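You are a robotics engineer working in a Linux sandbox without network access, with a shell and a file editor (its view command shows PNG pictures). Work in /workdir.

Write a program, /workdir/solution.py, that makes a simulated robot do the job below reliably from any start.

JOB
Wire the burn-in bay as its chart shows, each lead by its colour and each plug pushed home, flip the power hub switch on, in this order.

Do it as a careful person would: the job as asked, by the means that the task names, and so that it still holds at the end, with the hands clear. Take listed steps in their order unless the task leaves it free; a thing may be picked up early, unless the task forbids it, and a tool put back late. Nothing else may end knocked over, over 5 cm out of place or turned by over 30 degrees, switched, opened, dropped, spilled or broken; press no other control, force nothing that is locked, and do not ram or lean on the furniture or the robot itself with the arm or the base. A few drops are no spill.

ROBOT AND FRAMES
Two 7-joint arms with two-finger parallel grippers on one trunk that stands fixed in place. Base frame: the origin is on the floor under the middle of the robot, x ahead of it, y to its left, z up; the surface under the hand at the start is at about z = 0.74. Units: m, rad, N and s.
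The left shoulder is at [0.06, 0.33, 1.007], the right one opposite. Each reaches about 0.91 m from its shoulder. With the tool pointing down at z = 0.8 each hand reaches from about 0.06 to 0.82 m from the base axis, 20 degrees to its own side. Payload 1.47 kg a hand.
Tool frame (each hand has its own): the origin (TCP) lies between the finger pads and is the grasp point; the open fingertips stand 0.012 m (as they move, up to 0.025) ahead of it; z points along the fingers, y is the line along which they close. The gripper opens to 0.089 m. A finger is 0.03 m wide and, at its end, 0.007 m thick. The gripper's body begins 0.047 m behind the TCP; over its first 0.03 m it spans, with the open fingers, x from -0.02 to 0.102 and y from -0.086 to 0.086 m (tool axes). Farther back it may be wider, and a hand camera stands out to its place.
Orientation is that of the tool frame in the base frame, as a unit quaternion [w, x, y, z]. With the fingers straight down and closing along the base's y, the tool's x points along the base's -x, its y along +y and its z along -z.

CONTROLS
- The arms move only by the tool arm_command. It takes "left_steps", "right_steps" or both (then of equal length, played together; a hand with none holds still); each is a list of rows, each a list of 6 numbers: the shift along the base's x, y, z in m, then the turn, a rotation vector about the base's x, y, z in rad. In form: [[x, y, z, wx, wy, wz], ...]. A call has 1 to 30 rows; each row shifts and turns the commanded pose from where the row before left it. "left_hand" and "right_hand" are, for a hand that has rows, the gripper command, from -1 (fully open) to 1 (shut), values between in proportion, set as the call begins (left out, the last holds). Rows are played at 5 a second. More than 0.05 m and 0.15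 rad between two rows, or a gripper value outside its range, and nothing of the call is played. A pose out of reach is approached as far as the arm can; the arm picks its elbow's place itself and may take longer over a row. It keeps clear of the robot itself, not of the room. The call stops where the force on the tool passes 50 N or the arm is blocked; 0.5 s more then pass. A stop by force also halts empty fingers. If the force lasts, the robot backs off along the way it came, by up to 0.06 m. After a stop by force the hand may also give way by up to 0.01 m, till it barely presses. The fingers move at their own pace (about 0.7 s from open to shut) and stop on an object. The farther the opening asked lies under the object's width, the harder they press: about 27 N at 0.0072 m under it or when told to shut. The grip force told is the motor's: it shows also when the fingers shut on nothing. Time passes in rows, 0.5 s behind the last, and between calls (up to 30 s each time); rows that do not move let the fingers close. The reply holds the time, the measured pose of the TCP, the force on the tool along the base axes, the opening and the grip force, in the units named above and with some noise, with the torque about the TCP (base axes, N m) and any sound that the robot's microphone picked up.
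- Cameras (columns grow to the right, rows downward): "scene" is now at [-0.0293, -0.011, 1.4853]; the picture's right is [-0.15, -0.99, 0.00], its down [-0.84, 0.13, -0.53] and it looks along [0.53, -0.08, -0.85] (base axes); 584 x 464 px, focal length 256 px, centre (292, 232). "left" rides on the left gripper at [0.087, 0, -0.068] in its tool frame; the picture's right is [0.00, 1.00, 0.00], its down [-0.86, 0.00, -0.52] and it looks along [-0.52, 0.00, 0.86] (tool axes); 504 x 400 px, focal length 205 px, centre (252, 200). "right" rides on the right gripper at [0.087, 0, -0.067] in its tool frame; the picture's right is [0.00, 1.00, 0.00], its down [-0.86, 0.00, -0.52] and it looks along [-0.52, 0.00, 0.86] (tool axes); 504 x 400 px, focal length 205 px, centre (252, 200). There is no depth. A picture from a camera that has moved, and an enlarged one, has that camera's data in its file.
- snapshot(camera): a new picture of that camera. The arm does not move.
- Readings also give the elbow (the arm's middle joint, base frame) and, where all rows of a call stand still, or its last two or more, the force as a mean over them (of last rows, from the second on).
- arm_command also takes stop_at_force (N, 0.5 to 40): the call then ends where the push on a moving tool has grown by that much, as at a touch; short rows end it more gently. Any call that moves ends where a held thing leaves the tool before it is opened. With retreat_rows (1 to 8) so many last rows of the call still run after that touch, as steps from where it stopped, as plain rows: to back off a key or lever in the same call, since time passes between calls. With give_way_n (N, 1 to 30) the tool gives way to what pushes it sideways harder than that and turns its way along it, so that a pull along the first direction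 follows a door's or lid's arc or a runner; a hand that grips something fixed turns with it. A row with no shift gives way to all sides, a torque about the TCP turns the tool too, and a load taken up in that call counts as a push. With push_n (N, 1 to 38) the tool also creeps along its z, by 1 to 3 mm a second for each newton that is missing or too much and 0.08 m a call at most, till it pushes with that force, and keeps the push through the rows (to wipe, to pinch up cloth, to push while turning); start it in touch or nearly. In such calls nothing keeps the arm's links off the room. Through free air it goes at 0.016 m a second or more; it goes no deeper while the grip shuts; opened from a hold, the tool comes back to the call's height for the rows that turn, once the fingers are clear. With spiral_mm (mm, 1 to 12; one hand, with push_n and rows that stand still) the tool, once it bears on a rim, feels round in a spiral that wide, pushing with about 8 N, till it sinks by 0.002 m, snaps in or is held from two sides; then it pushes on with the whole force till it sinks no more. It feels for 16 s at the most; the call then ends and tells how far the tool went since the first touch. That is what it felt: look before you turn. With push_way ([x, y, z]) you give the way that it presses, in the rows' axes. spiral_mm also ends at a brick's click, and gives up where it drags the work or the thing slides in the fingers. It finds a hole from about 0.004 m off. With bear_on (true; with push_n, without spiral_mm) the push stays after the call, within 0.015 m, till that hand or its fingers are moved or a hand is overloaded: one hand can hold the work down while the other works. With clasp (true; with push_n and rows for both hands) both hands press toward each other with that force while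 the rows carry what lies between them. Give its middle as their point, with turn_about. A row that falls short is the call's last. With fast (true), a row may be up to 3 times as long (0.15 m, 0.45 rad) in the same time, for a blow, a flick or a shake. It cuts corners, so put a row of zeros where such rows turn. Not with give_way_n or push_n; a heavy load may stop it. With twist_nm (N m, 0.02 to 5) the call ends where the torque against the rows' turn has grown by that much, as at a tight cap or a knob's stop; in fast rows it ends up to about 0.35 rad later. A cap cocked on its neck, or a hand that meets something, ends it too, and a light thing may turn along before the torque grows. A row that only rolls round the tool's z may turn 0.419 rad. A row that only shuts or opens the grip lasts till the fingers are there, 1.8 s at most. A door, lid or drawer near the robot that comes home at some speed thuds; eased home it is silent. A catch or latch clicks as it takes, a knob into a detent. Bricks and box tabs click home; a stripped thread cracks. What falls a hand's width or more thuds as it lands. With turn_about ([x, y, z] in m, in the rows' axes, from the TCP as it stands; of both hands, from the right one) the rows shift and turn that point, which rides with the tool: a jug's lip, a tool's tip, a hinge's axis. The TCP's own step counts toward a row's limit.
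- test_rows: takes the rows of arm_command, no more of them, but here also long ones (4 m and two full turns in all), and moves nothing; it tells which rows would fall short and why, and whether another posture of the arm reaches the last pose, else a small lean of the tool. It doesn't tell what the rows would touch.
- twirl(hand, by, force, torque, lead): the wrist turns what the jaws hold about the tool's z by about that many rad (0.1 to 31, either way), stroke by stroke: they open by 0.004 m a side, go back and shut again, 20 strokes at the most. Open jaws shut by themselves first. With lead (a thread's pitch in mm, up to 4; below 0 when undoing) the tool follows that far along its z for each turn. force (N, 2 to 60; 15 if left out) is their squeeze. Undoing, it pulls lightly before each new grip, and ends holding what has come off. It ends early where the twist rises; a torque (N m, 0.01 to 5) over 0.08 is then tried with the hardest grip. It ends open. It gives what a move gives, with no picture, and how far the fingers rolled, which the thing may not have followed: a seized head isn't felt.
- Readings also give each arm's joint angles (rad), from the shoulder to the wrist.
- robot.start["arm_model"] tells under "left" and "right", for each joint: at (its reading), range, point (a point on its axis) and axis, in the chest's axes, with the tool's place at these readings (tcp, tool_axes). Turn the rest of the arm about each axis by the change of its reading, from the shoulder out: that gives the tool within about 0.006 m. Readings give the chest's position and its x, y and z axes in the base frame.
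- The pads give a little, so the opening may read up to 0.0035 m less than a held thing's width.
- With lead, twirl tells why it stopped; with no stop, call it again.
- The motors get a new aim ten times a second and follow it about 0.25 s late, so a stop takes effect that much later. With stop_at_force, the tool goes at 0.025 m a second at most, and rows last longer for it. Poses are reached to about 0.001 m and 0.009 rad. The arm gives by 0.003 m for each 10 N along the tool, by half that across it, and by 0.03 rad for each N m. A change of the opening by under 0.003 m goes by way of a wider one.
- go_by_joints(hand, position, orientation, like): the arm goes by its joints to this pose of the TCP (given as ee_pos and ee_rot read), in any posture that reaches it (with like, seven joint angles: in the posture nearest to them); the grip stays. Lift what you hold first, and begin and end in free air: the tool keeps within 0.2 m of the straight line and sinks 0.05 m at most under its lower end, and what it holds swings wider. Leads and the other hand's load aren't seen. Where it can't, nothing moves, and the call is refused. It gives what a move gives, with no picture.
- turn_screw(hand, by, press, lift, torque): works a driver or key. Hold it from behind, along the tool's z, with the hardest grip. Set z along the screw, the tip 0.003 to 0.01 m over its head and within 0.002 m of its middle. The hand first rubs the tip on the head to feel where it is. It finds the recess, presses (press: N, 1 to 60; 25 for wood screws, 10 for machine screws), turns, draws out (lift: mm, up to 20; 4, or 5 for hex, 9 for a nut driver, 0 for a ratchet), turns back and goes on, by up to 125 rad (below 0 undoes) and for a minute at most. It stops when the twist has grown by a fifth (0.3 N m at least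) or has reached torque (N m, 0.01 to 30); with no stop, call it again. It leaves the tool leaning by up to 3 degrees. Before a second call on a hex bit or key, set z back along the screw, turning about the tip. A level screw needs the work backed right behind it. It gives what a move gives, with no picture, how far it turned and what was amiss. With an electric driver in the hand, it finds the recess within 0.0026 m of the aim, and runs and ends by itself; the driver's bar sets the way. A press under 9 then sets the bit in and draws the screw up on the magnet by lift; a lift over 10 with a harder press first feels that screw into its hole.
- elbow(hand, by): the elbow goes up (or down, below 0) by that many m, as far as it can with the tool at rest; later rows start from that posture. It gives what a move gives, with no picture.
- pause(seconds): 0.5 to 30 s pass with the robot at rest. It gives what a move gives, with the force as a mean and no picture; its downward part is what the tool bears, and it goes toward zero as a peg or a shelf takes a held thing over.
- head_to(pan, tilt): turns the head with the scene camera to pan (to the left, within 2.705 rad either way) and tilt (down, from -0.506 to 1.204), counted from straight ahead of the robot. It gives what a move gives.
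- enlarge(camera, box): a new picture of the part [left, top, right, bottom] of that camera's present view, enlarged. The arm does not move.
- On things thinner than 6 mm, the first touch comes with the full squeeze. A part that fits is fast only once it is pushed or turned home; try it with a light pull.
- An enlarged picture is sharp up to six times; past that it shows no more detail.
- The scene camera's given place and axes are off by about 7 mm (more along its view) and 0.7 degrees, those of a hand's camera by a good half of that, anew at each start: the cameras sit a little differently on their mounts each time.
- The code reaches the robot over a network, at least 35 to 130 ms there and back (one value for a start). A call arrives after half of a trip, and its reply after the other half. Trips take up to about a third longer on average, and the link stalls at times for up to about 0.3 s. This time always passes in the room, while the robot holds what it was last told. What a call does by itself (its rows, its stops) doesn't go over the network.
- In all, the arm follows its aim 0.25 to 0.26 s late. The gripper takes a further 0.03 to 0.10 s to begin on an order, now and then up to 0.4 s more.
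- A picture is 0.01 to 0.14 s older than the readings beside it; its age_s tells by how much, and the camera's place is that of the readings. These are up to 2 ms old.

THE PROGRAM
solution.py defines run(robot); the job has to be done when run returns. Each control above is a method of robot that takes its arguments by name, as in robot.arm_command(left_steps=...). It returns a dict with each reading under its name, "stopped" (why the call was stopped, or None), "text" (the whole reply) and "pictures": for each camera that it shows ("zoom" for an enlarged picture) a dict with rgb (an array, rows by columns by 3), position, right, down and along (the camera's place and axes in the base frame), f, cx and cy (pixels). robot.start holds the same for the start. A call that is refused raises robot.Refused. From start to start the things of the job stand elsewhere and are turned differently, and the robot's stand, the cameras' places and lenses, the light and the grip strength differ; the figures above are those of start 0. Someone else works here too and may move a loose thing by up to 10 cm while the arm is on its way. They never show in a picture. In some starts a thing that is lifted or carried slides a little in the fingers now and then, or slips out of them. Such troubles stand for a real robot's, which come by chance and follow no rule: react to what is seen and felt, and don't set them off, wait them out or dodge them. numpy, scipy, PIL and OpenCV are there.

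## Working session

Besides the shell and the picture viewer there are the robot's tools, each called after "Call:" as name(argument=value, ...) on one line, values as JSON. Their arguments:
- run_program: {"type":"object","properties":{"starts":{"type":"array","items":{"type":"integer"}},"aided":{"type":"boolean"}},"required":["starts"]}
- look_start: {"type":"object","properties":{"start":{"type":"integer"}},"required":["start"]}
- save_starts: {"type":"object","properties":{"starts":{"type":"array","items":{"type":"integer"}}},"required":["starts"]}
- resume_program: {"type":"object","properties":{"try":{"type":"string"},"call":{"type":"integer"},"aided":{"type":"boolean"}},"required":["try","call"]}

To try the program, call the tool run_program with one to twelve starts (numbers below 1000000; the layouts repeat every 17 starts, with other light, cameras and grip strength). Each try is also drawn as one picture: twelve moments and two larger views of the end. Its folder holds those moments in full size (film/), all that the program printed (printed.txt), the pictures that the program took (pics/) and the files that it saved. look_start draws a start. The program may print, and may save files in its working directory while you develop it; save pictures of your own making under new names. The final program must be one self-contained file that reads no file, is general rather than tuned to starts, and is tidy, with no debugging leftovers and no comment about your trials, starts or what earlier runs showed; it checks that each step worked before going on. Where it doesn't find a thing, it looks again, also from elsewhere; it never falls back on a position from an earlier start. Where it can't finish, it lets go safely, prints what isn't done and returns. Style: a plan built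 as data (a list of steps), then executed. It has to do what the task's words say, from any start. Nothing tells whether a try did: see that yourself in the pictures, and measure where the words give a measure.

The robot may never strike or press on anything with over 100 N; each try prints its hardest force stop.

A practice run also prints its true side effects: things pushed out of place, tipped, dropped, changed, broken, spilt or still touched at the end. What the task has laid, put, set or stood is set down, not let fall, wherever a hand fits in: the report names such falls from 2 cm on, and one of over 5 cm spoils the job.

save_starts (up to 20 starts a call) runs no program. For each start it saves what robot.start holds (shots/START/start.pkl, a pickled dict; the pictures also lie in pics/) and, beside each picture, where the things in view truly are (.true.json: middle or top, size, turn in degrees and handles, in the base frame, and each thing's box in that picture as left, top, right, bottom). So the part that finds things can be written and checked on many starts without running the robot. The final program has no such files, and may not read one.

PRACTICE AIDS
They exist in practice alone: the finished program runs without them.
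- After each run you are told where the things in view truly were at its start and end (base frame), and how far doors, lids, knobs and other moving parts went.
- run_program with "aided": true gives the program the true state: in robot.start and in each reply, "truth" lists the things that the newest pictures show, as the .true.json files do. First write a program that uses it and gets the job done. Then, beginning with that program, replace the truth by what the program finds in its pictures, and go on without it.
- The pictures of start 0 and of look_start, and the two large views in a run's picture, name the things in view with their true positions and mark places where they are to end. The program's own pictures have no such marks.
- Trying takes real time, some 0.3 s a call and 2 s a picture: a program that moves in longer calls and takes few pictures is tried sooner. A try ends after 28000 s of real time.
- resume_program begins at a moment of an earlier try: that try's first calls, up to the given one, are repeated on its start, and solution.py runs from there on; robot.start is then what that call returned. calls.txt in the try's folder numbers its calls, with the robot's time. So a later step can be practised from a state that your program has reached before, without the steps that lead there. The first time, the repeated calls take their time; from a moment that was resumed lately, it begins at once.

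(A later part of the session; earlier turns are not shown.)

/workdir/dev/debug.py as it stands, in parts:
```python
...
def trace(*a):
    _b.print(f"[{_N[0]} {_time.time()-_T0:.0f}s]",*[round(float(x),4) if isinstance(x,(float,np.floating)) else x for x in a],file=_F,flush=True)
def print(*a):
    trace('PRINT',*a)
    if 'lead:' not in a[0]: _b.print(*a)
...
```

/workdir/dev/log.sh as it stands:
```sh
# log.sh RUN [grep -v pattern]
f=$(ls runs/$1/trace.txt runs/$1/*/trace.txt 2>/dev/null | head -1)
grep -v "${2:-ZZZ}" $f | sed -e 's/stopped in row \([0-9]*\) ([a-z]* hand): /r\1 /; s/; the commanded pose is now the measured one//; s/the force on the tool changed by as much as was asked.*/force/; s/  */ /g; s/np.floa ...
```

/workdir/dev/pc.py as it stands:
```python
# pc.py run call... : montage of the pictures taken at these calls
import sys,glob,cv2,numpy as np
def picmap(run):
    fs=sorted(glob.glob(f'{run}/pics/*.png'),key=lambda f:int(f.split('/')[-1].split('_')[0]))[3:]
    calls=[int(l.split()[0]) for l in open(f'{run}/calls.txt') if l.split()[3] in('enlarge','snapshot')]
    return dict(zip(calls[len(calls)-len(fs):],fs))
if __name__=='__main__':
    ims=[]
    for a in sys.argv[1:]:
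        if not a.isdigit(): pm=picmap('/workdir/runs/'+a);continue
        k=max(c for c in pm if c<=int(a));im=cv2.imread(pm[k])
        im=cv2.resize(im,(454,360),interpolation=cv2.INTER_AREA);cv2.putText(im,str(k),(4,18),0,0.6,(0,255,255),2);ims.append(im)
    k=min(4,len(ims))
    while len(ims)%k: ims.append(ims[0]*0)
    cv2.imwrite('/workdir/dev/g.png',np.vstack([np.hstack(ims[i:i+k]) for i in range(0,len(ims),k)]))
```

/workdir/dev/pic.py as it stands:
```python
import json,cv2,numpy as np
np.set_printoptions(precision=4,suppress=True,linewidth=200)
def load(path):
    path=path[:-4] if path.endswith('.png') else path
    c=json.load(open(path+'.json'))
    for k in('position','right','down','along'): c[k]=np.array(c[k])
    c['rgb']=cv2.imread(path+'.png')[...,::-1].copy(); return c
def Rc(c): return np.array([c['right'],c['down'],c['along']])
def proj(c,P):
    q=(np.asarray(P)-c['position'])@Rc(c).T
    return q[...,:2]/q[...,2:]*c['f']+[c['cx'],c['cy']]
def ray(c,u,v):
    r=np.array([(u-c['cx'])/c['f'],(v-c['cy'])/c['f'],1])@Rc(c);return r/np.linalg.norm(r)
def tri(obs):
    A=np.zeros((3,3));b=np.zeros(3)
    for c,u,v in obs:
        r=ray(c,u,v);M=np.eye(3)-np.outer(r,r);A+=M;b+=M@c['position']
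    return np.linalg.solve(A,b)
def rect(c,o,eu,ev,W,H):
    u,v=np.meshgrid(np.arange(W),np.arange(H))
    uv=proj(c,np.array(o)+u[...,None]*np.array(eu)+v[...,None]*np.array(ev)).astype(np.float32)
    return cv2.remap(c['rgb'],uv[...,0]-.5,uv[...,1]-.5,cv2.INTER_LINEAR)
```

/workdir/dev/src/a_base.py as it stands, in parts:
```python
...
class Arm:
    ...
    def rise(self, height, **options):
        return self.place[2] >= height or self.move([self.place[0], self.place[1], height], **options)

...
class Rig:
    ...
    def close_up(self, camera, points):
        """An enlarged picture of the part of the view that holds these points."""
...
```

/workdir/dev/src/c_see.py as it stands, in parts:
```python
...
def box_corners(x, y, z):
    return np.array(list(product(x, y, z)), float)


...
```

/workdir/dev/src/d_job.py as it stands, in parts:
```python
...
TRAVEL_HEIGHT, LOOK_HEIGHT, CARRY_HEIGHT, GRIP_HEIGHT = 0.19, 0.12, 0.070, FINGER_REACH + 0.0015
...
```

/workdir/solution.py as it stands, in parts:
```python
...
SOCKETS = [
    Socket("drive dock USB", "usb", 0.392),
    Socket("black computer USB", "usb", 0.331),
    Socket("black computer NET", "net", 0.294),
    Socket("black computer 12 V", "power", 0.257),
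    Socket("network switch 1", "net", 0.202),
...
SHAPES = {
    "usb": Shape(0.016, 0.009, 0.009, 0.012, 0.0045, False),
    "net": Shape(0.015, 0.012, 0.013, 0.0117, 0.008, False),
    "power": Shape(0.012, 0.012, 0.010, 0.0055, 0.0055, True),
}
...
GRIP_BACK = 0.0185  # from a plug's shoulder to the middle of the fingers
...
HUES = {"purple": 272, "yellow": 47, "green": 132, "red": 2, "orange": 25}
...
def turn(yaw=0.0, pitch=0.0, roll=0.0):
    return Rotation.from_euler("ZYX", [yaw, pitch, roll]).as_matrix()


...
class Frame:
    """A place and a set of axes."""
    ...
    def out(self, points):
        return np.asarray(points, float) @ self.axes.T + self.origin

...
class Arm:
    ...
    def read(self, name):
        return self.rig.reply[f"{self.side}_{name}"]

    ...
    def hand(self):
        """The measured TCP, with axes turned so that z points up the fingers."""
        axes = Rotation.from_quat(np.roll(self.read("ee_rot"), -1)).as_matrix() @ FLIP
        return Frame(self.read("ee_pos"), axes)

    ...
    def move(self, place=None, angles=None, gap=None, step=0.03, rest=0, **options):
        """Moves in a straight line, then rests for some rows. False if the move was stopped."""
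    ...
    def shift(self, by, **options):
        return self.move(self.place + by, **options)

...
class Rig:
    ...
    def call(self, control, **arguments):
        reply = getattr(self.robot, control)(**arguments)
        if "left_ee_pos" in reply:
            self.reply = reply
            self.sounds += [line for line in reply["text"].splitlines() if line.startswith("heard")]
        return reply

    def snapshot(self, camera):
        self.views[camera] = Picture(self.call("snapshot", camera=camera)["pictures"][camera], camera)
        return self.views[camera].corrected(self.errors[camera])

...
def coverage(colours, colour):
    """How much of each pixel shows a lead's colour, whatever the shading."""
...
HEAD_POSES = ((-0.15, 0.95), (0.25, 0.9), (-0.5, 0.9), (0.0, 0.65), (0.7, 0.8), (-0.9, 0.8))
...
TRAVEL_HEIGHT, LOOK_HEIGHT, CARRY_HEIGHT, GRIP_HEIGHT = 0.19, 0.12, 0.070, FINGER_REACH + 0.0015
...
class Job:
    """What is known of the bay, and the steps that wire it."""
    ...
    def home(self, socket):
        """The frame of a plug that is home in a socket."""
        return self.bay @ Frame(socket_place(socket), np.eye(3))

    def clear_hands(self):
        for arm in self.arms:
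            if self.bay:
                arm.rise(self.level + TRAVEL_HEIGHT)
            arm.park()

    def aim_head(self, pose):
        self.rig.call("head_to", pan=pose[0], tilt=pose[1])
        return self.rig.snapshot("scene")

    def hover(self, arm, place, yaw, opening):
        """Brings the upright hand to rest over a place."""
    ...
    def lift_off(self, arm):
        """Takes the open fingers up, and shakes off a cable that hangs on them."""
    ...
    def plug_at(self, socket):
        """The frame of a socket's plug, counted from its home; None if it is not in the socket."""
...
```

View /workdir/dev/g.png

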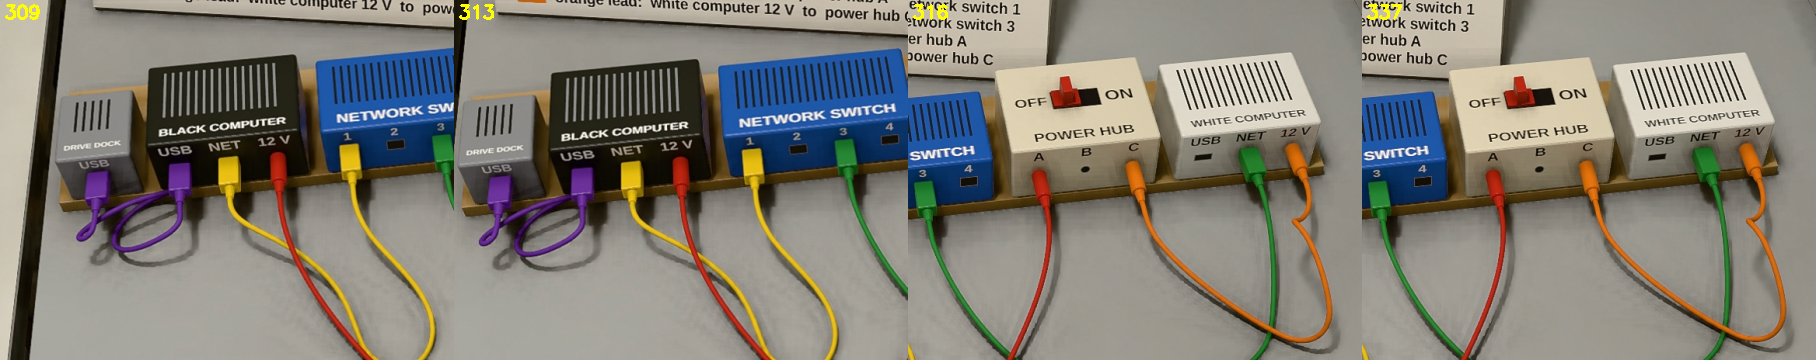

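```bash
cd /workdir && cat dev/env.py | head -60; grep -h "check" runs/017_start*/trace.txt | sed 's/\[[0-9]* [0-9]*s\] check //' | python -c "
import sys,re,collections,numpy as np
d=collections.defaultdict(list)
for l in sys.stdin:
    m=re.match(r'(.*) \[(.*)\] (\S+) (\S+)',l)
    d[m[1]].append([float(v) for v in m[2].split()]+[float(m[3]),float(m[4])])
for k,v in d.items():
    v=np.array(v);print(k.ljust(22),np.round(v[:,0],1),'yaw',np.round(np.abs(v[:,3]).max(),1),'fill',v[:,4].min())
"; sh dev/log.sh 017_start14 spare | sed -n '/280 orange/,$p' | cut -c1-200
```

```text
import sys,glob,time,json,pickle;sys.path.insert(0,'/workdir/dev')
from pic import load
exec(''.join(open(f).read() for f in sorted(glob.glob('/workdir/dev/src/*.py'))))
np.set_printoptions(precision=4,suppress=True,linewidth=200)
KIND={'purple':'usb','yellow':'net','green':'net','red':'power','orange':'power'}
COL={'purple':(160,60,255),'yellow':(255,230,0),'green':(0,220,60),'red':(255,0,0),'orange':(255,140,0)}
def drawmap(m,plugs=(),traces=()):
    im=np.zeros(m.any.shape+(3,),np.float32)+40
    for c in HUES: im+=m.masks[c][...,None]*np.array(COL[c])*0.8
    im=np.clip(im,0,255).astype(np.uint8)
    px=lambda p:tuple(int(round(v)) for v in m.frame.into(p)[:2]/m.CELL)
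    for f in plugs: cv2.arrowedLine(im,px(f.out([-BODY,0,0])),px(f.out([0.015,0,0])),(255,255,255),1,tipLength=0.2)
    for t in traces:
        for p in t[::2]: cv2.circle(im,px(p),1,(0,255,255),-1)
    return np.ascontiguousarray(im.transpose(1,0,2)[::-1,::-1])
def drawfit(pic,fr,shape):
    im=(255*(pic.rgb/255)**0.7).astype(np.uint8)
    for part in plug_parts(shape):
        cv2.polylines(im,[cv2.convexHull(np.round(pic.project(fr.out(part))*16).astype(np.int32))],True,(0,255,255),1,cv2.LINE_AA,4)
    return im
def logtext(run):
    fs=glob.glob(f'/workdir/runs/{run}/trace.txt')+glob.glob(f'/workdir/runs/{run}/*/trace.txt')+[f'/workdir/runs/{run}/printed.txt']
    return open(fs[0]).read()
drive dock USB         [0.5 0.9 0.7 0.4 0.9 0.9 0.9 0.6 0.7 0.5 1.3 1.3 1. ] yaw 1.7 fill 0.9714
black computer USB     [1.5 1.6 2.  1.1 2.  1.7 1.6 1.3 1.1 1.5 1.7 1.7 1.4] yaw 2.2 fill 0.9659
black computer NET     [5.6 6.3 5.1 5.4 6.  5.6 5.6 4.7 6.  5.6 6.5 6.4 6.5] yaw 3.9 fill 0.9038
network switch 1       [ 0.1  0.3  0.3  0.4  0.3 -0.5  0.5  0.5  0.1  0.4 -0.5 -0.5 -0.1] yaw 1.3 fill 0.972
white computer NET     [0.4 0.6 0.4 0.5 0.8 0.4 0.4 0.3 0.6 0.2 0.4 0.3 0.5] yaw 1.3 fill 0.9811
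network switch 3       [0.3 0.1 0.2 0.3 0.2 0.2 0.6 0.3 0.2 0.3 0.2 0.3 0.5] yaw 2.1 fill 0.9863
black computer 12 V    [6.2 5.3 2.4 5.9 5.7 5.1 4.6 1.1 5.9 4.9 6.5 6.5 5.6] yaw 2.8 fill 0.8966
power hub A            [-0.3 -0.2 -0.1 -0.3 -0.3 -0.2 -0.  -0.3 -0.6 -0.3 -0.2 -0.3 -0.2] yaw 0.9 fill 0.9845
white computer 12 V    [-0.2 -0.3 -0.3 -0.1 -0.4 -0.7 -0.3 -0.9 -0.7 -0.2 -0.4 -0.4 -0.3] yaw 2.2 fill 0.9387
power hub C            [ 0.1  0.  -1.   0.1 -0.   0.2  0.2 -0.5  0.   0.1 -1.7 -1.3 -0.3] yaw 1.4 fill 0.9637
280 orange 6 [-0.132 -0.037 -0.032] 84.8 power hub C right 0
283 true orange plug [0.412 -0.216 0.747] 83 85 in hand [19.543 1.468 -113.7 ]
283 seen [0.412 -0.217 0.746] 83.0561 [0.023 0.026 0. ] 0.0
287 grasped 0.012 [18.3 -0. -21.176]
293 true orange plug [0.454 -0.218 0.779] 0 85 in hand [20.001 0.319 -20.501]
293 hold [0.498 -0.158 -0.842] [-0.081 5.322 0. ] 0.9985
295 touch [-6.049 -0.063 -0.585] [0.1337, -0.0606, 1.1151]
296 pushed [0.351 0.537 1.315] True
302 check drive dock USB [0.73 0.354 -0.227] 0.5996 0.9744
303 check black computer USB [1.966 -0.295 0.513] -1.4708 0.9684
304 check black computer NET [5.114 -0.388 0.783] -1.804 0.9539
305 check network switch 1 [0.26 -0.104 -0.304] -0.3628 0.9811
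306 check white computer NET [0.358 0.079 -0.17 ] -0.6483 0.9811
307 check network switch 3 [0.217 -0.183 -0.381] 0.5511 0.9863
308 check black computer 12 V [2.386 -0.065 0.304] -0.7879 0.9353
309 check power hub A [-0.066 0.107 -0.067] -0.1602 0.9845
310 check white computer 12 V [-0.303 -0.008 -0.007] 0.7213 0.9705
311 check power hub C [-1.031 -0.073 -0.071] 1.1688 0.9673
312 knob 1979.7239 -0.0014
316 TEXT heard: click
316 switch [-0. -0.015 0. ] ['heard: snap', 'heard: click'] [0.9, 5.8, 0.4]
320 knob 1982.449 0.0143
320 PRINT The bay is wired and the power hub is on.
```

```bash
cd /workdir && sed -n '293,302p' runs/017_start14/calls.txt | cut -c1-260; cat shots/14/pics/*scene.true.json | head -c 1200
```

```text
293 614.9 s enlarge
294 619.0 s arm_command
295 621.1 s arm_command
296 629.6 s arm_command
297 631.2 s arm_command
298 632.0 s arm_command
299 634.8 s arm_command
300 636.0 s arm_command
301 638.2 s go_by_joints
302 638.2 s enlarge
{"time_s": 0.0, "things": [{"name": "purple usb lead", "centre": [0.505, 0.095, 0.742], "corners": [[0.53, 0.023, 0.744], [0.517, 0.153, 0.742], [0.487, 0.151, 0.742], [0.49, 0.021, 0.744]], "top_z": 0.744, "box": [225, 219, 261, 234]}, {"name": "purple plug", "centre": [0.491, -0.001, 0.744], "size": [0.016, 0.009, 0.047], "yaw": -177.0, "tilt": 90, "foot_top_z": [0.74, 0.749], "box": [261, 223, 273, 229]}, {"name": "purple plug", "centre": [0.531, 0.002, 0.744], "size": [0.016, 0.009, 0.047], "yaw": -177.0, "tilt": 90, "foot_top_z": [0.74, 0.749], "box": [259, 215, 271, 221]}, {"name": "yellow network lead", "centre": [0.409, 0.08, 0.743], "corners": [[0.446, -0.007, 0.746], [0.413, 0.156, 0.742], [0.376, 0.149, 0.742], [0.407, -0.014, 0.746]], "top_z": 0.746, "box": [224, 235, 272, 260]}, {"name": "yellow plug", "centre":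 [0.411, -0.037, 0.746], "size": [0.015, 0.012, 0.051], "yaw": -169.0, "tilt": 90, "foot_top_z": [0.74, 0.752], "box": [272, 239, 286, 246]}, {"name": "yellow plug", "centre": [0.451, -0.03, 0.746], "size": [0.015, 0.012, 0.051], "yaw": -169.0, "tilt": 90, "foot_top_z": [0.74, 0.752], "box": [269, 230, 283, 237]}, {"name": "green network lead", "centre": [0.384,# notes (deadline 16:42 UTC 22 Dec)
```

```bash
cd /workdir && grep "bay \[\|calib" runs/017_start14/trace.txt runs/017_start8/trace.txt; cat dev/build.sh; cat > dev/probe_head.py <<'EOF'

def resumed(robot, bay, errors, seated=()):
    if not all(k in robot.start["pictures"] for k in ("left","right","scene")):
        pics = dict(robot.start["pictures"])
        for k in ("left","right","scene"):
            pics[k] = robot.snapshot(camera=k)["pictures"][k]
        start = dict(robot.start); start.update(robot.pause(seconds=0.5)); start["pictures"] = pics
        robot.start = start
    job = Job(robot)
    job.bay = Frame(np.array(bay[:3]) / 1000, turn(bay[3] / 1000))
    job.rig.errors = {k: np.array(v) / 1000 for k, v in errors.items()}
    S = {s.name: s for s in SOCKETS}
    job.wiring = {"purple": (S["drive dock USB"], S["black computer USB"]), "yellow": (S["black computer NET"], S["network switch 1"]),
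                  "green": (S["network switch 3"], S["white computer NET"]), "red": (S["black computer 12 V"], S["power hub A"]),
                  "orange": (S["power hub C"], S["white computer 12 V"])}
    job.seated = {s: c for c in seated for s in job.wiring[c]}
    return job, S
def truths(job, name):
    r = job.rig.call("snapshot", camera="scene")
    for o in r["truth"]:
        if o["name"] == name: trace("   T", o["centre"], o["yaw"], o["tilt"], o["foot_top_z"])
EOF
cat > dev/mkprobe.py <<'EOF'
# mkprobe.py RUN probe.py : solution.py = sources + debug + probe, with that run's calibration
import sys,re,glob
t=open(f'/workdir/runs/{sys.argv[1]}/trace.txt').read()
v=lambda s:[float(x) for x in s.split()]
bay=v(re.search(r'bay \[(.*)\]',t)[1]);err={k:v(x) for k,x in re.findall(r'calib (\w+) \[(.*)\]',t)}
src=''.join(open(f).read() for f in sorted(glob.glob('/workdir/dev/src/*.py'))+['/workdir/dev/debug.py','/workdir/dev/probe_head.py'])
open('/workdir/solution.py','w').write(src+f'\nBAY0={bay}\nERR0={err}\n'+open(sys.argv[2]).read())
EOF
cat > dev/p1.py <<'EOF'
def run(robot):
    job,S=resumed(robot,BAY0,ERR0,list(HUES))
    job.aim_head(HEAD_POSES[0])
    s=S["power hub C"];shape=SHAPES["power"];arm=job.rig.arms["right"];home=job.home(s)
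    truths(job,"orange plug");job.plug_at(s);job.plug_at(S["white computer 12 V"])
    held=[-GRIP_BACK,0,GRIP_HEIGHT-shape.height/2];grip=home.out(held)
    job.hover(arm,grip,home.yaw,0.024)
    arm.move(grip,step=0.004,stop_at_force=4);arm.move(gap=0.0,rest=4)
    arm.move(rest=3);trace("gripped",arm.read("wrist_force"),arm.gap);truths(job,"orange plug")
    for d in (-0.001,-0.001,0.002,0.001,0.001,0.001,0.001,0.001,0.001,0.001,0.001,0.001,0.001):
        arm.shift([d,0,0],rest=4);trace("at",(arm.place-grip)*1000,(arm.hand.origin-grip)*1000,arm.read("wrist_force"))
        if arm.read("wrist_force")[0]<-25: break
    truths(job,"orange plug")
    arm.move(gap=0.021,rest=3);arm.move(grip);job.lift_off(arm);job.clear_hands()
    truths(job,"orange plug");job.plug_at(s)
EOF
python dev/mkprobe.py 017_start14 dev/p1.py
```

```text
runs/017_start14/trace.txt:[49 102s] bay [ 544.385 -180.55   778.14    -2.126]
runs/017_start14/trace.txt:[49 102s] calib left [-0.06  -1.058  5.911  0.561  2.15   4.9  ]
runs/017_start14/trace.txt:[49 102s] calib right [ 0.61  -2.515 -9.124  6.734 -7.371 -4.027]
runs/017_start14/trace.txt:[49 102s] calib scene [ 1.442  0.772 -7.133 -2.011 -1.356 -3.086]
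runs/017_start8/trace.txt:[46 91s] bay [ 645.098 -179.862  778.082    0.587]
runs/017_start8/trace.txt:[46 91s] calib left [ -0.447  -1.184 -12.528  -0.513  -2.814  -0.443]
runs/017_start8/trace.txt:[46 91s] calib right [ 1.3    1.096  2.134  6.771  4.431 -7.398]
runs/017_start8/trace.txt:[46 91s] calib scene [ 4.195 -0.086  5.692 -2.388 12.827 -4.981]
cd /workdir && cat dev/src/*.py dev/debug.py > solution.py && python -m py_compile solution.py
```

Call:
resume_program(try="017_start14", call=301, aided=true)

```text
start 14: the program ran to its end; ended at 669 s after 37 calls; force stops 0; side effects: none; picture: runs/018_start14/film.png
truly, at the start (base frame, m): purple usb lead middle [0.505, 0.095, 0.742]; purple plug middle [0.491, -0.001, 0.744], turned -177.0 degrees; purple plug middle [0.531, 0.002, 0.744], turned -177.0 degrees; yellow network lead middle [0.409, 0.08, 0.743]; yellow plug middle [0.411, -0.037, 0.746], turned -169.0 degrees; yellow plug middle [0.451, -0.03, 0.746], turned -169.0 degrees; green network lead middle [0.384, -0.327, 0.742]; green plug middle [0.364, -0.179, 0.746], turned -20.0 degrees; green plug middle [0.401, -0.193, 0.746], turned -20.0 degrees; red power lead middle [0.255, 0.157, 0.743]; red plug middle [0.232, 0.023, 0.746], turned 179.0 degrees; red plug middle [0.272, 0.022, 0.746], turned 179.0 degrees; orange power lead middle [0.329, -0.374, 0.743]; orange plug middle [0.281, -0.268, 0.746], turned 14.0 degrees; orange plug middle [0.32, -0.258, 0.746], turned 14.0 degrees; power hub switch middle [0.597, -0.172, 0.813], slid to 0.0 (shut 0.0, open 0.016)
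truly, at the end (base frame, m): purple usb lead middle [0.446, 0.185, 0.764]; purple plug middle [0.53, 0.212, 0.778], turned -90.0 degrees; purple plug middle [0.53, 0.151, 0.779], turned -90.0 degrees; yellow network lead middle [0.419, 0.069, 0.761]; yellow plug middle [0.532, 0.022, 0.778], turned -90.0 degrees; yellow plug middle [0.532, 0.114, 0.778], turned -90.0 degrees; green network lead middle [0.404, -0.196, 0.756]; green plug middle [0.532, -0.05, 0.778], turned -90.0 degrees; green plug middle [0.532, -0.314, 0.778], turned -91.0 degrees; red power lead middle [0.407, -0.031, 0.76]; red plug middle [0.53, -0.142, 0.779], turned -90.0 degrees; red plug middle [0.531, 0.077, 0.778], turned -90.0 degrees; orange power lead middle [0.432, -0.281, 0.764]; orange plug middle [0.531, -0.351, 0.778], turned -90.0 degrees; orange plug middle [0.531, -0.218, 0.778], turned -90.0 degrees; power hub switch middle [0.597, -0.172, 0.813], slid to 0.0 (shut 0.0, open 0.016)
truly, parts that move: power hub switch slides from 0 (shut) to 16 (open) mm: 0 at the start, 0 to 0 on the way, 0 at the end
```

```bash
cd /workdir && cat runs/018_start14/trace.txt | cut -c1-200
```

```text
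[3 497s]    T [0.531, -0.351, 0.778] -90.0 89 [0.772, 0.785]
[3 497s]    T [0.528, -0.218, 0.778] -89.0 90 [0.772, 0.784]
[4 499s] check power hub C [-3.311  0.02  -0.029] 0.8585 0.9703
[5 500s] check white computer 12 V [-0.371  0.064  0.03 ] 0.3494 0.9722
[11 507s] gripped [-0.3, 1.7, 1.3] 0.0121
[12 508s]    T [0.531, -0.351, 0.778] -90.0 89 [0.772, 0.785]
[12 508s]    T [0.528, -0.218, 0.778] -90.0 90 [0.772, 0.784]
[13 509s] at [-1.  0.  0.] [0.596 0.511 1.06 ] [3.5, 2.9, 0.6]
[14 510s] at [-2.  0.  0.] [0.496 0.511 1.06 ] [5.6, 2.5, 0.0]
[15 511s] at [0. 0. 0.] [0.596 0.511 1.06 ] [2.7, 3.1, -0.9]
[16 512s] at [1. 0. 0.] [0.596 0.611 1.06 ] [-0.1, 0.7, 0.6]
[17 513s] at [2. 0. 0.] [0.696 0.611 1.16 ] [-1.6, 0.5, 0.9]
[18 514s] at [3. 0. 0.] [0.696 0.611 1.16 ] [-6.3, -0.2, 4.3]
[19 516s] at [4. 0. 0.] [1.596 0.411 1.06 ] [-8.1, -0.3, 4.1]
[20 517s] at [5. 0. 0.] [1.696 0.411 1.06 ] [-8.0, 1.1, 4.5]
[21 519s] at [6. 0. 0.] [2.896 0.411 1.26 ] [-7.4, 1.4, 4.4]
[22 520s] at [7. 0. 0.] [3.396 0.411 1.26 ] [-8.8, 1.1, 3.9]
[23 521s] at [8. 0. 0.] [3.896 0.411 1.26 ] [-10.3, 0.3, 4.0]
[24 523s] at [9. 0. 0.] [3.896 0.411 1.16 ] [-12.7, 1.2, 7.8]
[25 524s] at [10.  0.  0.] [3.996 0.511 1.26 ] [-14.0, 0.0, 7.8]
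[26 525s]    T [0.531, -0.351, 0.778] -90.0 89 [0.772, 0.785]
[26 525s]    T [0.531, -0.218, 0.778] -90.0 89 [0.772, 0.785]
[32 531s]    T [0.531, -0.351, 0.778] -90.0 89 [0.772, 0.785]
[32 531s]    T [0.531, -0.218, 0.778] -90.0 89 [0.772, 0.785]
[33 532s] check power hub C [-0.069  0.062  0.044] 0.5653 0.9678
```

```bash
cd /workdir && cat > dev/p2.py <<'EOF'
def T(job,label):
    r = job.rig.call("snapshot", camera="right")
    arm=job.rig.arms["right"]
    trace(label,(arm.hand.origin)*1000,arm.gap,arm.read("wrist_force"),[(o["centre"], o["yaw"], o["tilt"]) for o in r["truth"] if o["name"]=="orange plug"])
def run(robot):
    job,S=resumed(robot,BAY0,ERR0,list(HUES))
    s=S["power hub C"];shape=SHAPES["power"];arm=job.rig.arms["right"];home=job.home(s)
    T(job,"start")
    arm.move(gap=shape.width + 0.009, rest=3);T(job,"opened")
    arm.shift(-0.002 * job.bay.axes[:, 0]);T(job,"back")
    job.lift_off(arm);T(job,"up")
    job.clear_hands();job.aim_head(HEAD_POSES[0]);job.plug_at(s)
    for i in range(4):
        job.rig.call("pause",seconds=15);job.plug_at(s);truths(job,"orange plug")
EOF
python dev/mkprobe.py 017_start14 dev/p2.py
```

```text
(no output)
```

Call:
resume_program(try="017_start14", call=296, aided=true)

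```text
start 14: the program ran to its end; ended at 691 s after 29 calls; force stops 0; side effects: none; picture: runs/019_start14/film.png
truly, at the start (base frame, m): purple usb lead middle [0.505, 0.095, 0.742]; purple plug middle [0.491, -0.001, 0.744], turned -177.0 degrees; purple plug middle [0.531, 0.002, 0.744], turned -177.0 degrees; yellow network lead middle [0.409, 0.08, 0.743]; yellow plug middle [0.411, -0.037, 0.746], turned -169.0 degrees; yellow plug middle [0.451, -0.03, 0.746], turned -169.0 degrees; green network lead middle [0.384, -0.327, 0.742]; green plug middle [0.364, -0.179, 0.746], turned -20.0 degrees; green plug middle [0.401, -0.193, 0.746], turned -20.0 degrees; red power lead middle [0.255, 0.157, 0.743]; red plug middle [0.232, 0.023, 0.746], turned 179.0 degrees; red plug middle [0.272, 0.022, 0.746], turned 179.0 degrees; orange power lead middle [0.329, -0.374, 0.743]; orange plug middle [0.281, -0.268, 0.746], turned 14.0 degrees; orange plug middle [0.32, -0.258, 0.746], turned 14.0 degrees; power hub switch middle [0.597, -0.172, 0.813], slid to 0.0 (shut 0.0, open 0.016)
truly, at the end (base frame, m): purple usb lead middle [0.446, 0.185, 0.764]; purple plug middle [0.53, 0.212, 0.778], turned -90.0 degrees; purple plug middle [0.53, 0.151, 0.779], turned -90.0 degrees; yellow network lead middle [0.419, 0.069, 0.761]; yellow plug middle [0.532, 0.022, 0.778], turned -90.0 degrees; yellow plug middle [0.532, 0.114, 0.778], turned -90.0 degrees; green network lead middle [0.404, -0.196, 0.756]; green plug middle [0.532, -0.05, 0.778], turned -90.0 degrees; green plug middle [0.532, -0.314, 0.778], turned -91.0 degrees; red power lead middle [0.407, -0.031, 0.76]; red plug middle [0.53, -0.142, 0.779], turned -90.0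 degrees; red plug middle [0.531, 0.077, 0.778], turned -90.0 degrees; orange power lead middle [0.43, -0.282, 0.764]; orange plug middle [0.531, -0.351, 0.778], turned -90.0 degrees; orange plug middle [0.528, -0.218, 0.778], turned -90.0 degrees; power hub switch middle [0.597, -0.172, 0.813], slid to 0.0 (shut 0.0, open 0.016)
truly, parts that move: power hub switch slides from 0 (shut) to 16 (open) mm: 0 at the start, 0 to 0 on the way, 0 at the end
```

```bash
cd /workdir && cat runs/019_start14/trace.txt | cut -c1-240; python dev/pc.py 017_start14 293 311 019_start14 400
```

```text
[1 577s] start [ 527.2 -217.9  803.8] 0.0118 [0.0, -0.2, 0.2] [([0.531, -0.351, 0.778], -90.0, 89), ([0.528, -0.218, 0.783], -90.0, 75)]
[3 580s] opened [ 527.2 -217.9  803.8] 0.0201 [-0.3, -0.3, 0.0] [([0.531, -0.351, 0.778], -90.0, 89), ([0.528, -0.218, 0.778], -90.0, 90)]
[5 580s] back [ 525.4 -218.   803.5] 0.0201 [0.0, 0.1, -0.1] [([0.531, -0.351, 0.778], -90.0, 89), ([0.528, -0.218, 0.778], -90.0, 90)]
[7 583s] up [ 525.1 -218.4  860. ] 0.0201 [-0.1, -0.3, -0.8] [([0.531, -0.351, 0.778], -90.0, 89), ([0.528, -0.218, 0.778], -90.0, 90)]
[13 588s] check power hub C [-3.243  0.026 -0.044] 0.72 0.9705
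[15 596s] check power hub C [-3.226  0.032 -0.047] 0.7501 0.9702
[16 596s]    T [0.531, -0.351, 0.778] -90.0 89 [0.772, 0.785]
[16 596s]    T [0.528, -0.218, 0.778] -90.0 90 [0.772, 0.784]
[18 603s] check power hub C [-3.244  0.031 -0.04 ] 0.7415 0.9701
[19 604s]    T [0.531, -0.351, 0.778] -90.0 89 [0.772, 0.785]
[19 604s]    T [0.528, -0.218, 0.778] -90.0 90 [0.772, 0.784]
[21 610s] check power hub C [-3.231  0.027 -0.043] 0.7476 0.9699
[22 611s]    T [0.531, -0.351, 0.778] -90.0 89 [0.772, 0.785]
[22 611s]    T [0.528, -0.218, 0.778] -90.0 90 [0.772, 0.784]
[24 618s] check power hub C [-3.239  0.033 -0.04 ] 0.7473 0.9705
[25 619s]    T [0.531, -0.351, 0.778] -90.0 89 [0.772, 0.785]
[25 619s]    T [0.528, -0.218, 0.778] -90.0 90 [0.772, 0.784]
```

```bash
cd /workdir
sh dev/log.sh 017_start9 spare | sed -n '/263 red/,/284 red/p' | cut -c1-220; sed -n '263,284p' runs/017_start9/calls.txt | tr '\n' ';'; echo; sh dev/log.sh 017_start4 spare | sed -n '/305 orange/,/341 orange/p' | cut -c1-260; python dev/pc.py 017_start9 263 266 270 284 017_start4 305 308 319 341
```

```text
263 red 5 [-0.21 0.149 -0.032] -109.9 power hub A right 0
266 true red plug [0.436 -0.081 0.746] -108 90 in hand [17.925 1.617 -113.777]
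266 seen [0.436 -0.081 0.746] -108.0948 [0.023 0.026 0. ] 0.089
266 tow 0.11 False [-0.169 0.255 -0.036] 67.225 right [-0.28 0.38 -0.036] 67.225
274 pinch 0.0028 [0.475 0.026 0.767] 0.0 -86.6041
283 TEXT heard: thud
284 red 3 [-0.227 0.215 -0.032] -54.9 power hub A right 0
263 526.0 s enlarge;264 530.6 s go_by_joints;265 532.3 s arm_command;266 532.4 s enlarge;267 534.5 s arm_command;268 538.6 s go_by_joints;269 540.4 s arm_command;270 540.4 s enlarge;271 541.8 s arm_command;272 544.5 s arm_command;273 546.1 s arm_command;274 547.8 s arm_command;275 549.6 s arm_command;276 556.8 s arm_command;277 557.9 s arm_command;278 559.1 s arm_command;279 559.8 s arm_command;280 561.4 s arm_command;281 565.7 s arm_command;282 566.8 s arm_command;283 569.2 s go_by_joints;284 569.2 s enlarge;
305 orange 4 [-0.172 -0.115 -0.032] 75.0 white computer 12 V right 0
308 true orange plug [0.369 -0.293 0.746] 79 90 in hand [18.829 4.851 -115.3 ]
308 seen [0.369 -0.293 0.746] 79.4553 [0.023 0.029 0. ] 0.0
311 stop 5 r5 force
312 grasped 0.0002 [18.658 0. -29.101]
312 PRINT orange lead: the fingers do not hold the plug squarely
313 stop 4.0 r2 the held thing left the tool; the commanded pose is now the
314 stop 5.0 r1 force
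319 orange 4 [-0.174 -0.087 -0.032] 65.0 white computer 12 V right 0
322 true orange plug [0.37 -0.266 0.746] 66 90 in hand [19.869 1.754 -115.9 ]
322 seen [0.37 -0.266 0.746] 66.1586 None 0.0
322 tow 0.062 True [-0.204 -0.146 -0.036] 56.9 right [-0.16 -0.16 -0.036] 56.9281
330 pinch 0.0032 [0.341 -0.326 0.767] 0.0 -82.2605
336 stop 4 r1 force
341 orange 4 [-0.124 -0.103 -0.032] 60.0 white computer 12 V right 0
```

View /workdir/dev/g.png

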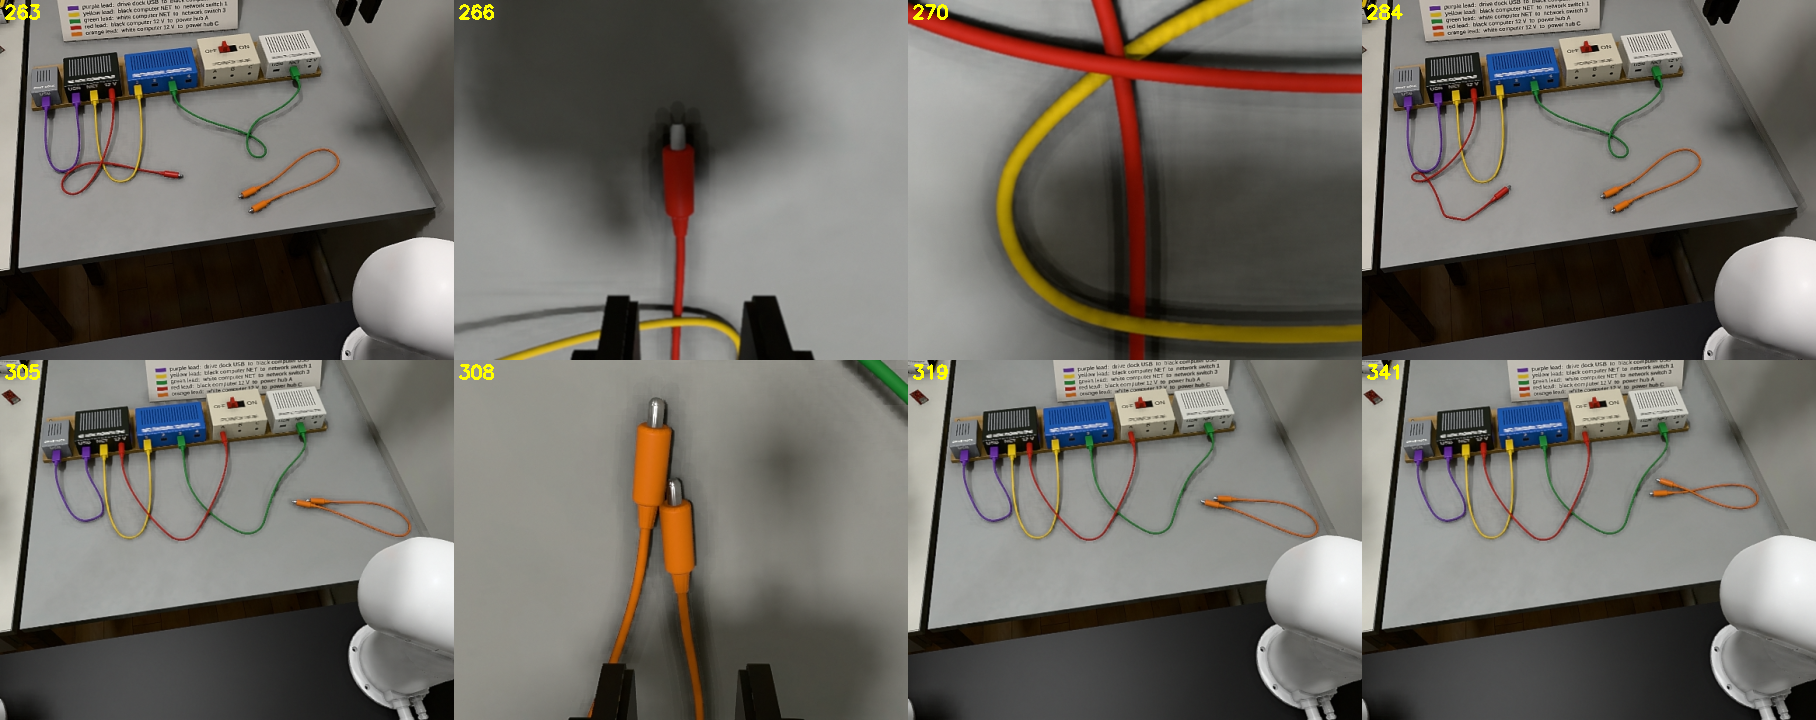

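```bash
cd /workdir && cat > dev/p3.py <<'EOF'
def T(job,label):
    arm=job.rig.arms["right"]
    r = job.rig.call("snapshot", camera="right")
    job.rig.close_up("scene", arm.hand.out(box_corners((-0.1,0.1),(-0.1,0.1),(-0.1,0.05))))
    trace(label,(arm.hand.origin)*1000,arm.gap,arm.read("wrist_force"),[(o["centre"], o["yaw"], o["tilt"]) for o in r["truth"] if o["name"]=="red plug"])
def run(robot):
    job,S=resumed(robot,BAY0,ERR0,["purple","yellow","green"])
    arm=job.rig.arms["right"]
    T(job,"start")
    arm.rise(job.level+0.07,step=0.01);T(job,"up")
    job.lift_off(arm);T(job,"up")
    arm.rise(job.level+TRAVEL_HEIGHT);T(job,"up")
    job.clear_hands()
EOF
python dev/mkprobe.py 017_start9 dev/p3.py
```

```text
(no output)
```

Call:
resume_program(try="017_start9", call=280, aided=true)

```text
start 9: the program ran to its end; ended at 600 s after 17 calls; force stops 0; side effects: none; picture: runs/020_start9/film.png
truly, at the start (base frame, m): purple usb lead middle [0.529, 0.117, 0.742]; purple plug middle [0.542, 0.022, 0.744], turned -160.0 degrees; purple plug middle [0.58, 0.035, 0.744], turned -160.0 degrees; yellow network lead middle [0.387, 0.002, 0.743]; yellow plug middle [0.377, -0.115, 0.746], turned -175.0 degrees; yellow plug middle [0.417, -0.113, 0.746], turned -175.0 degrees; green network lead middle [0.562, -0.213, 0.743]; green plug middle [0.575, -0.066, 0.746], turned -13.0 degrees; green plug middle [0.614, -0.074, 0.746], turned -13.0 degrees; red power lead middle [0.347, 0.13, 0.743]; red plug middle [0.33, -0.004, 0.746], turned -179.0 degrees; red plug middle [0.37, -0.004, 0.746], turned -179.0 degrees; orange power lead middle [0.408, -0.316, 0.743]; orange plug middle [0.348, -0.216, 0.746], turned 21.0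 degrees; orange plug middle [0.386, -0.202, 0.746], turned 21.0 degrees; power hub switch middle [0.697, -0.222, 0.813], slid to 0.0 (shut 0.0, open 0.016)
truly, at the end (base frame, m): purple usb lead middle [0.538, 0.132, 0.763]; purple plug middle [0.63, 0.101, 0.778], turned -90.0 degrees; purple plug middle [0.63, 0.162, 0.778], turned -90.0 degrees; yellow network lead middle [0.518, 0.02, 0.76]; yellow plug middle [0.632, -0.028, 0.778], turned -91.0 degrees; yellow plug middle [0.632, 0.064, 0.778], turned -90.0 degrees; green network lead middle [0.461, -0.172, 0.747]; green plug middle [0.572, -0.054, 0.746], turned 141.0 degrees; green plug middle [0.534, -0.073, 0.746], turned 121.0 degrees; red power lead middle [0.472, 0.096, 0.752]; red plug middle [0.631, 0.027, 0.779], turned -91.0 degrees; red plug middle [0.388, -0.002, 0.746], turned -172.0 degrees; orange power lead middle [0.408, -0.316, 0.743]; orange plug middle [0.348, -0.216, 0.746], turned 21.0 degrees; orange plug middle [0.386, -0.202, 0.746], turned 21.0 degrees; power hub switch middle [0.697, -0.222, 0.813], slid to 0.0 (shut 0.0, open 0.016)
truly, parts that move: power hub switch slides from 0 (shut) to 16 (open) mm: 0 at the start, 0 to 0 on the way, 0 at the end
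```

```bash
cd /workdir && ls runs | tail -3; cat runs/020_start9/trace.txt | cut -c1-240; ls runs/020_start9/pics/*.png | tail -8 > /tmp/l.txt; python - <<'EOF'
import cv2,numpy as np
fs=open('/tmp/l.txt').read().split();print(fs)
ims=[cv2.resize(cv2.imread(f),(454,360),interpolation=cv2.INTER_AREA) for f in fs]
cv2.imwrite('/workdir/dev/g.png',np.vstack([np.hstack(ims[0::2]),np.hstack(ims[1::2])]))
EOF
```

```text
018_start14
019_start14
020_start9
[2 550s] start [364.5 149.4 767.1] 0.0112 [0.3, -0.7, 0.4] [([0.361, 0.056, 0.746], -169.0, 90)]
[5 556s] up [365.3 149.2 810.9] 0.0112 [-0.1, 0.0, 0.0] [([0.354, 0.064, 0.754], -170.0, 59)]
[8 562s] up [364.6 149.5 860.2] 0.0112 [-1.5, -0.8, -0.4] [([0.347, 0.098, 0.769], -159.0, 18)]
[11 565s] up [364.2 149.8 930.4] 0.0112 [-0.2, 0.4, -0.6] [([0.631, 0.027, 0.779], -91.0, 88), ([0.346, 0.099, 0.838], -154.0, 18)]
['runs/020_start9/pics/332_right.png', 'runs/020_start9/pics/333_zoom.png', 'runs/020_start9/pics/335_right.png', 'runs/020_start9/pics/336_zoom.png', 'runs/020_start9/pics/338_right.png', 'runs/020_start9/pics/339_zoom.png', 'runs/020_start9/pics/341_right.png', 'runs/020_start9/pics/342_zoom.png']
```

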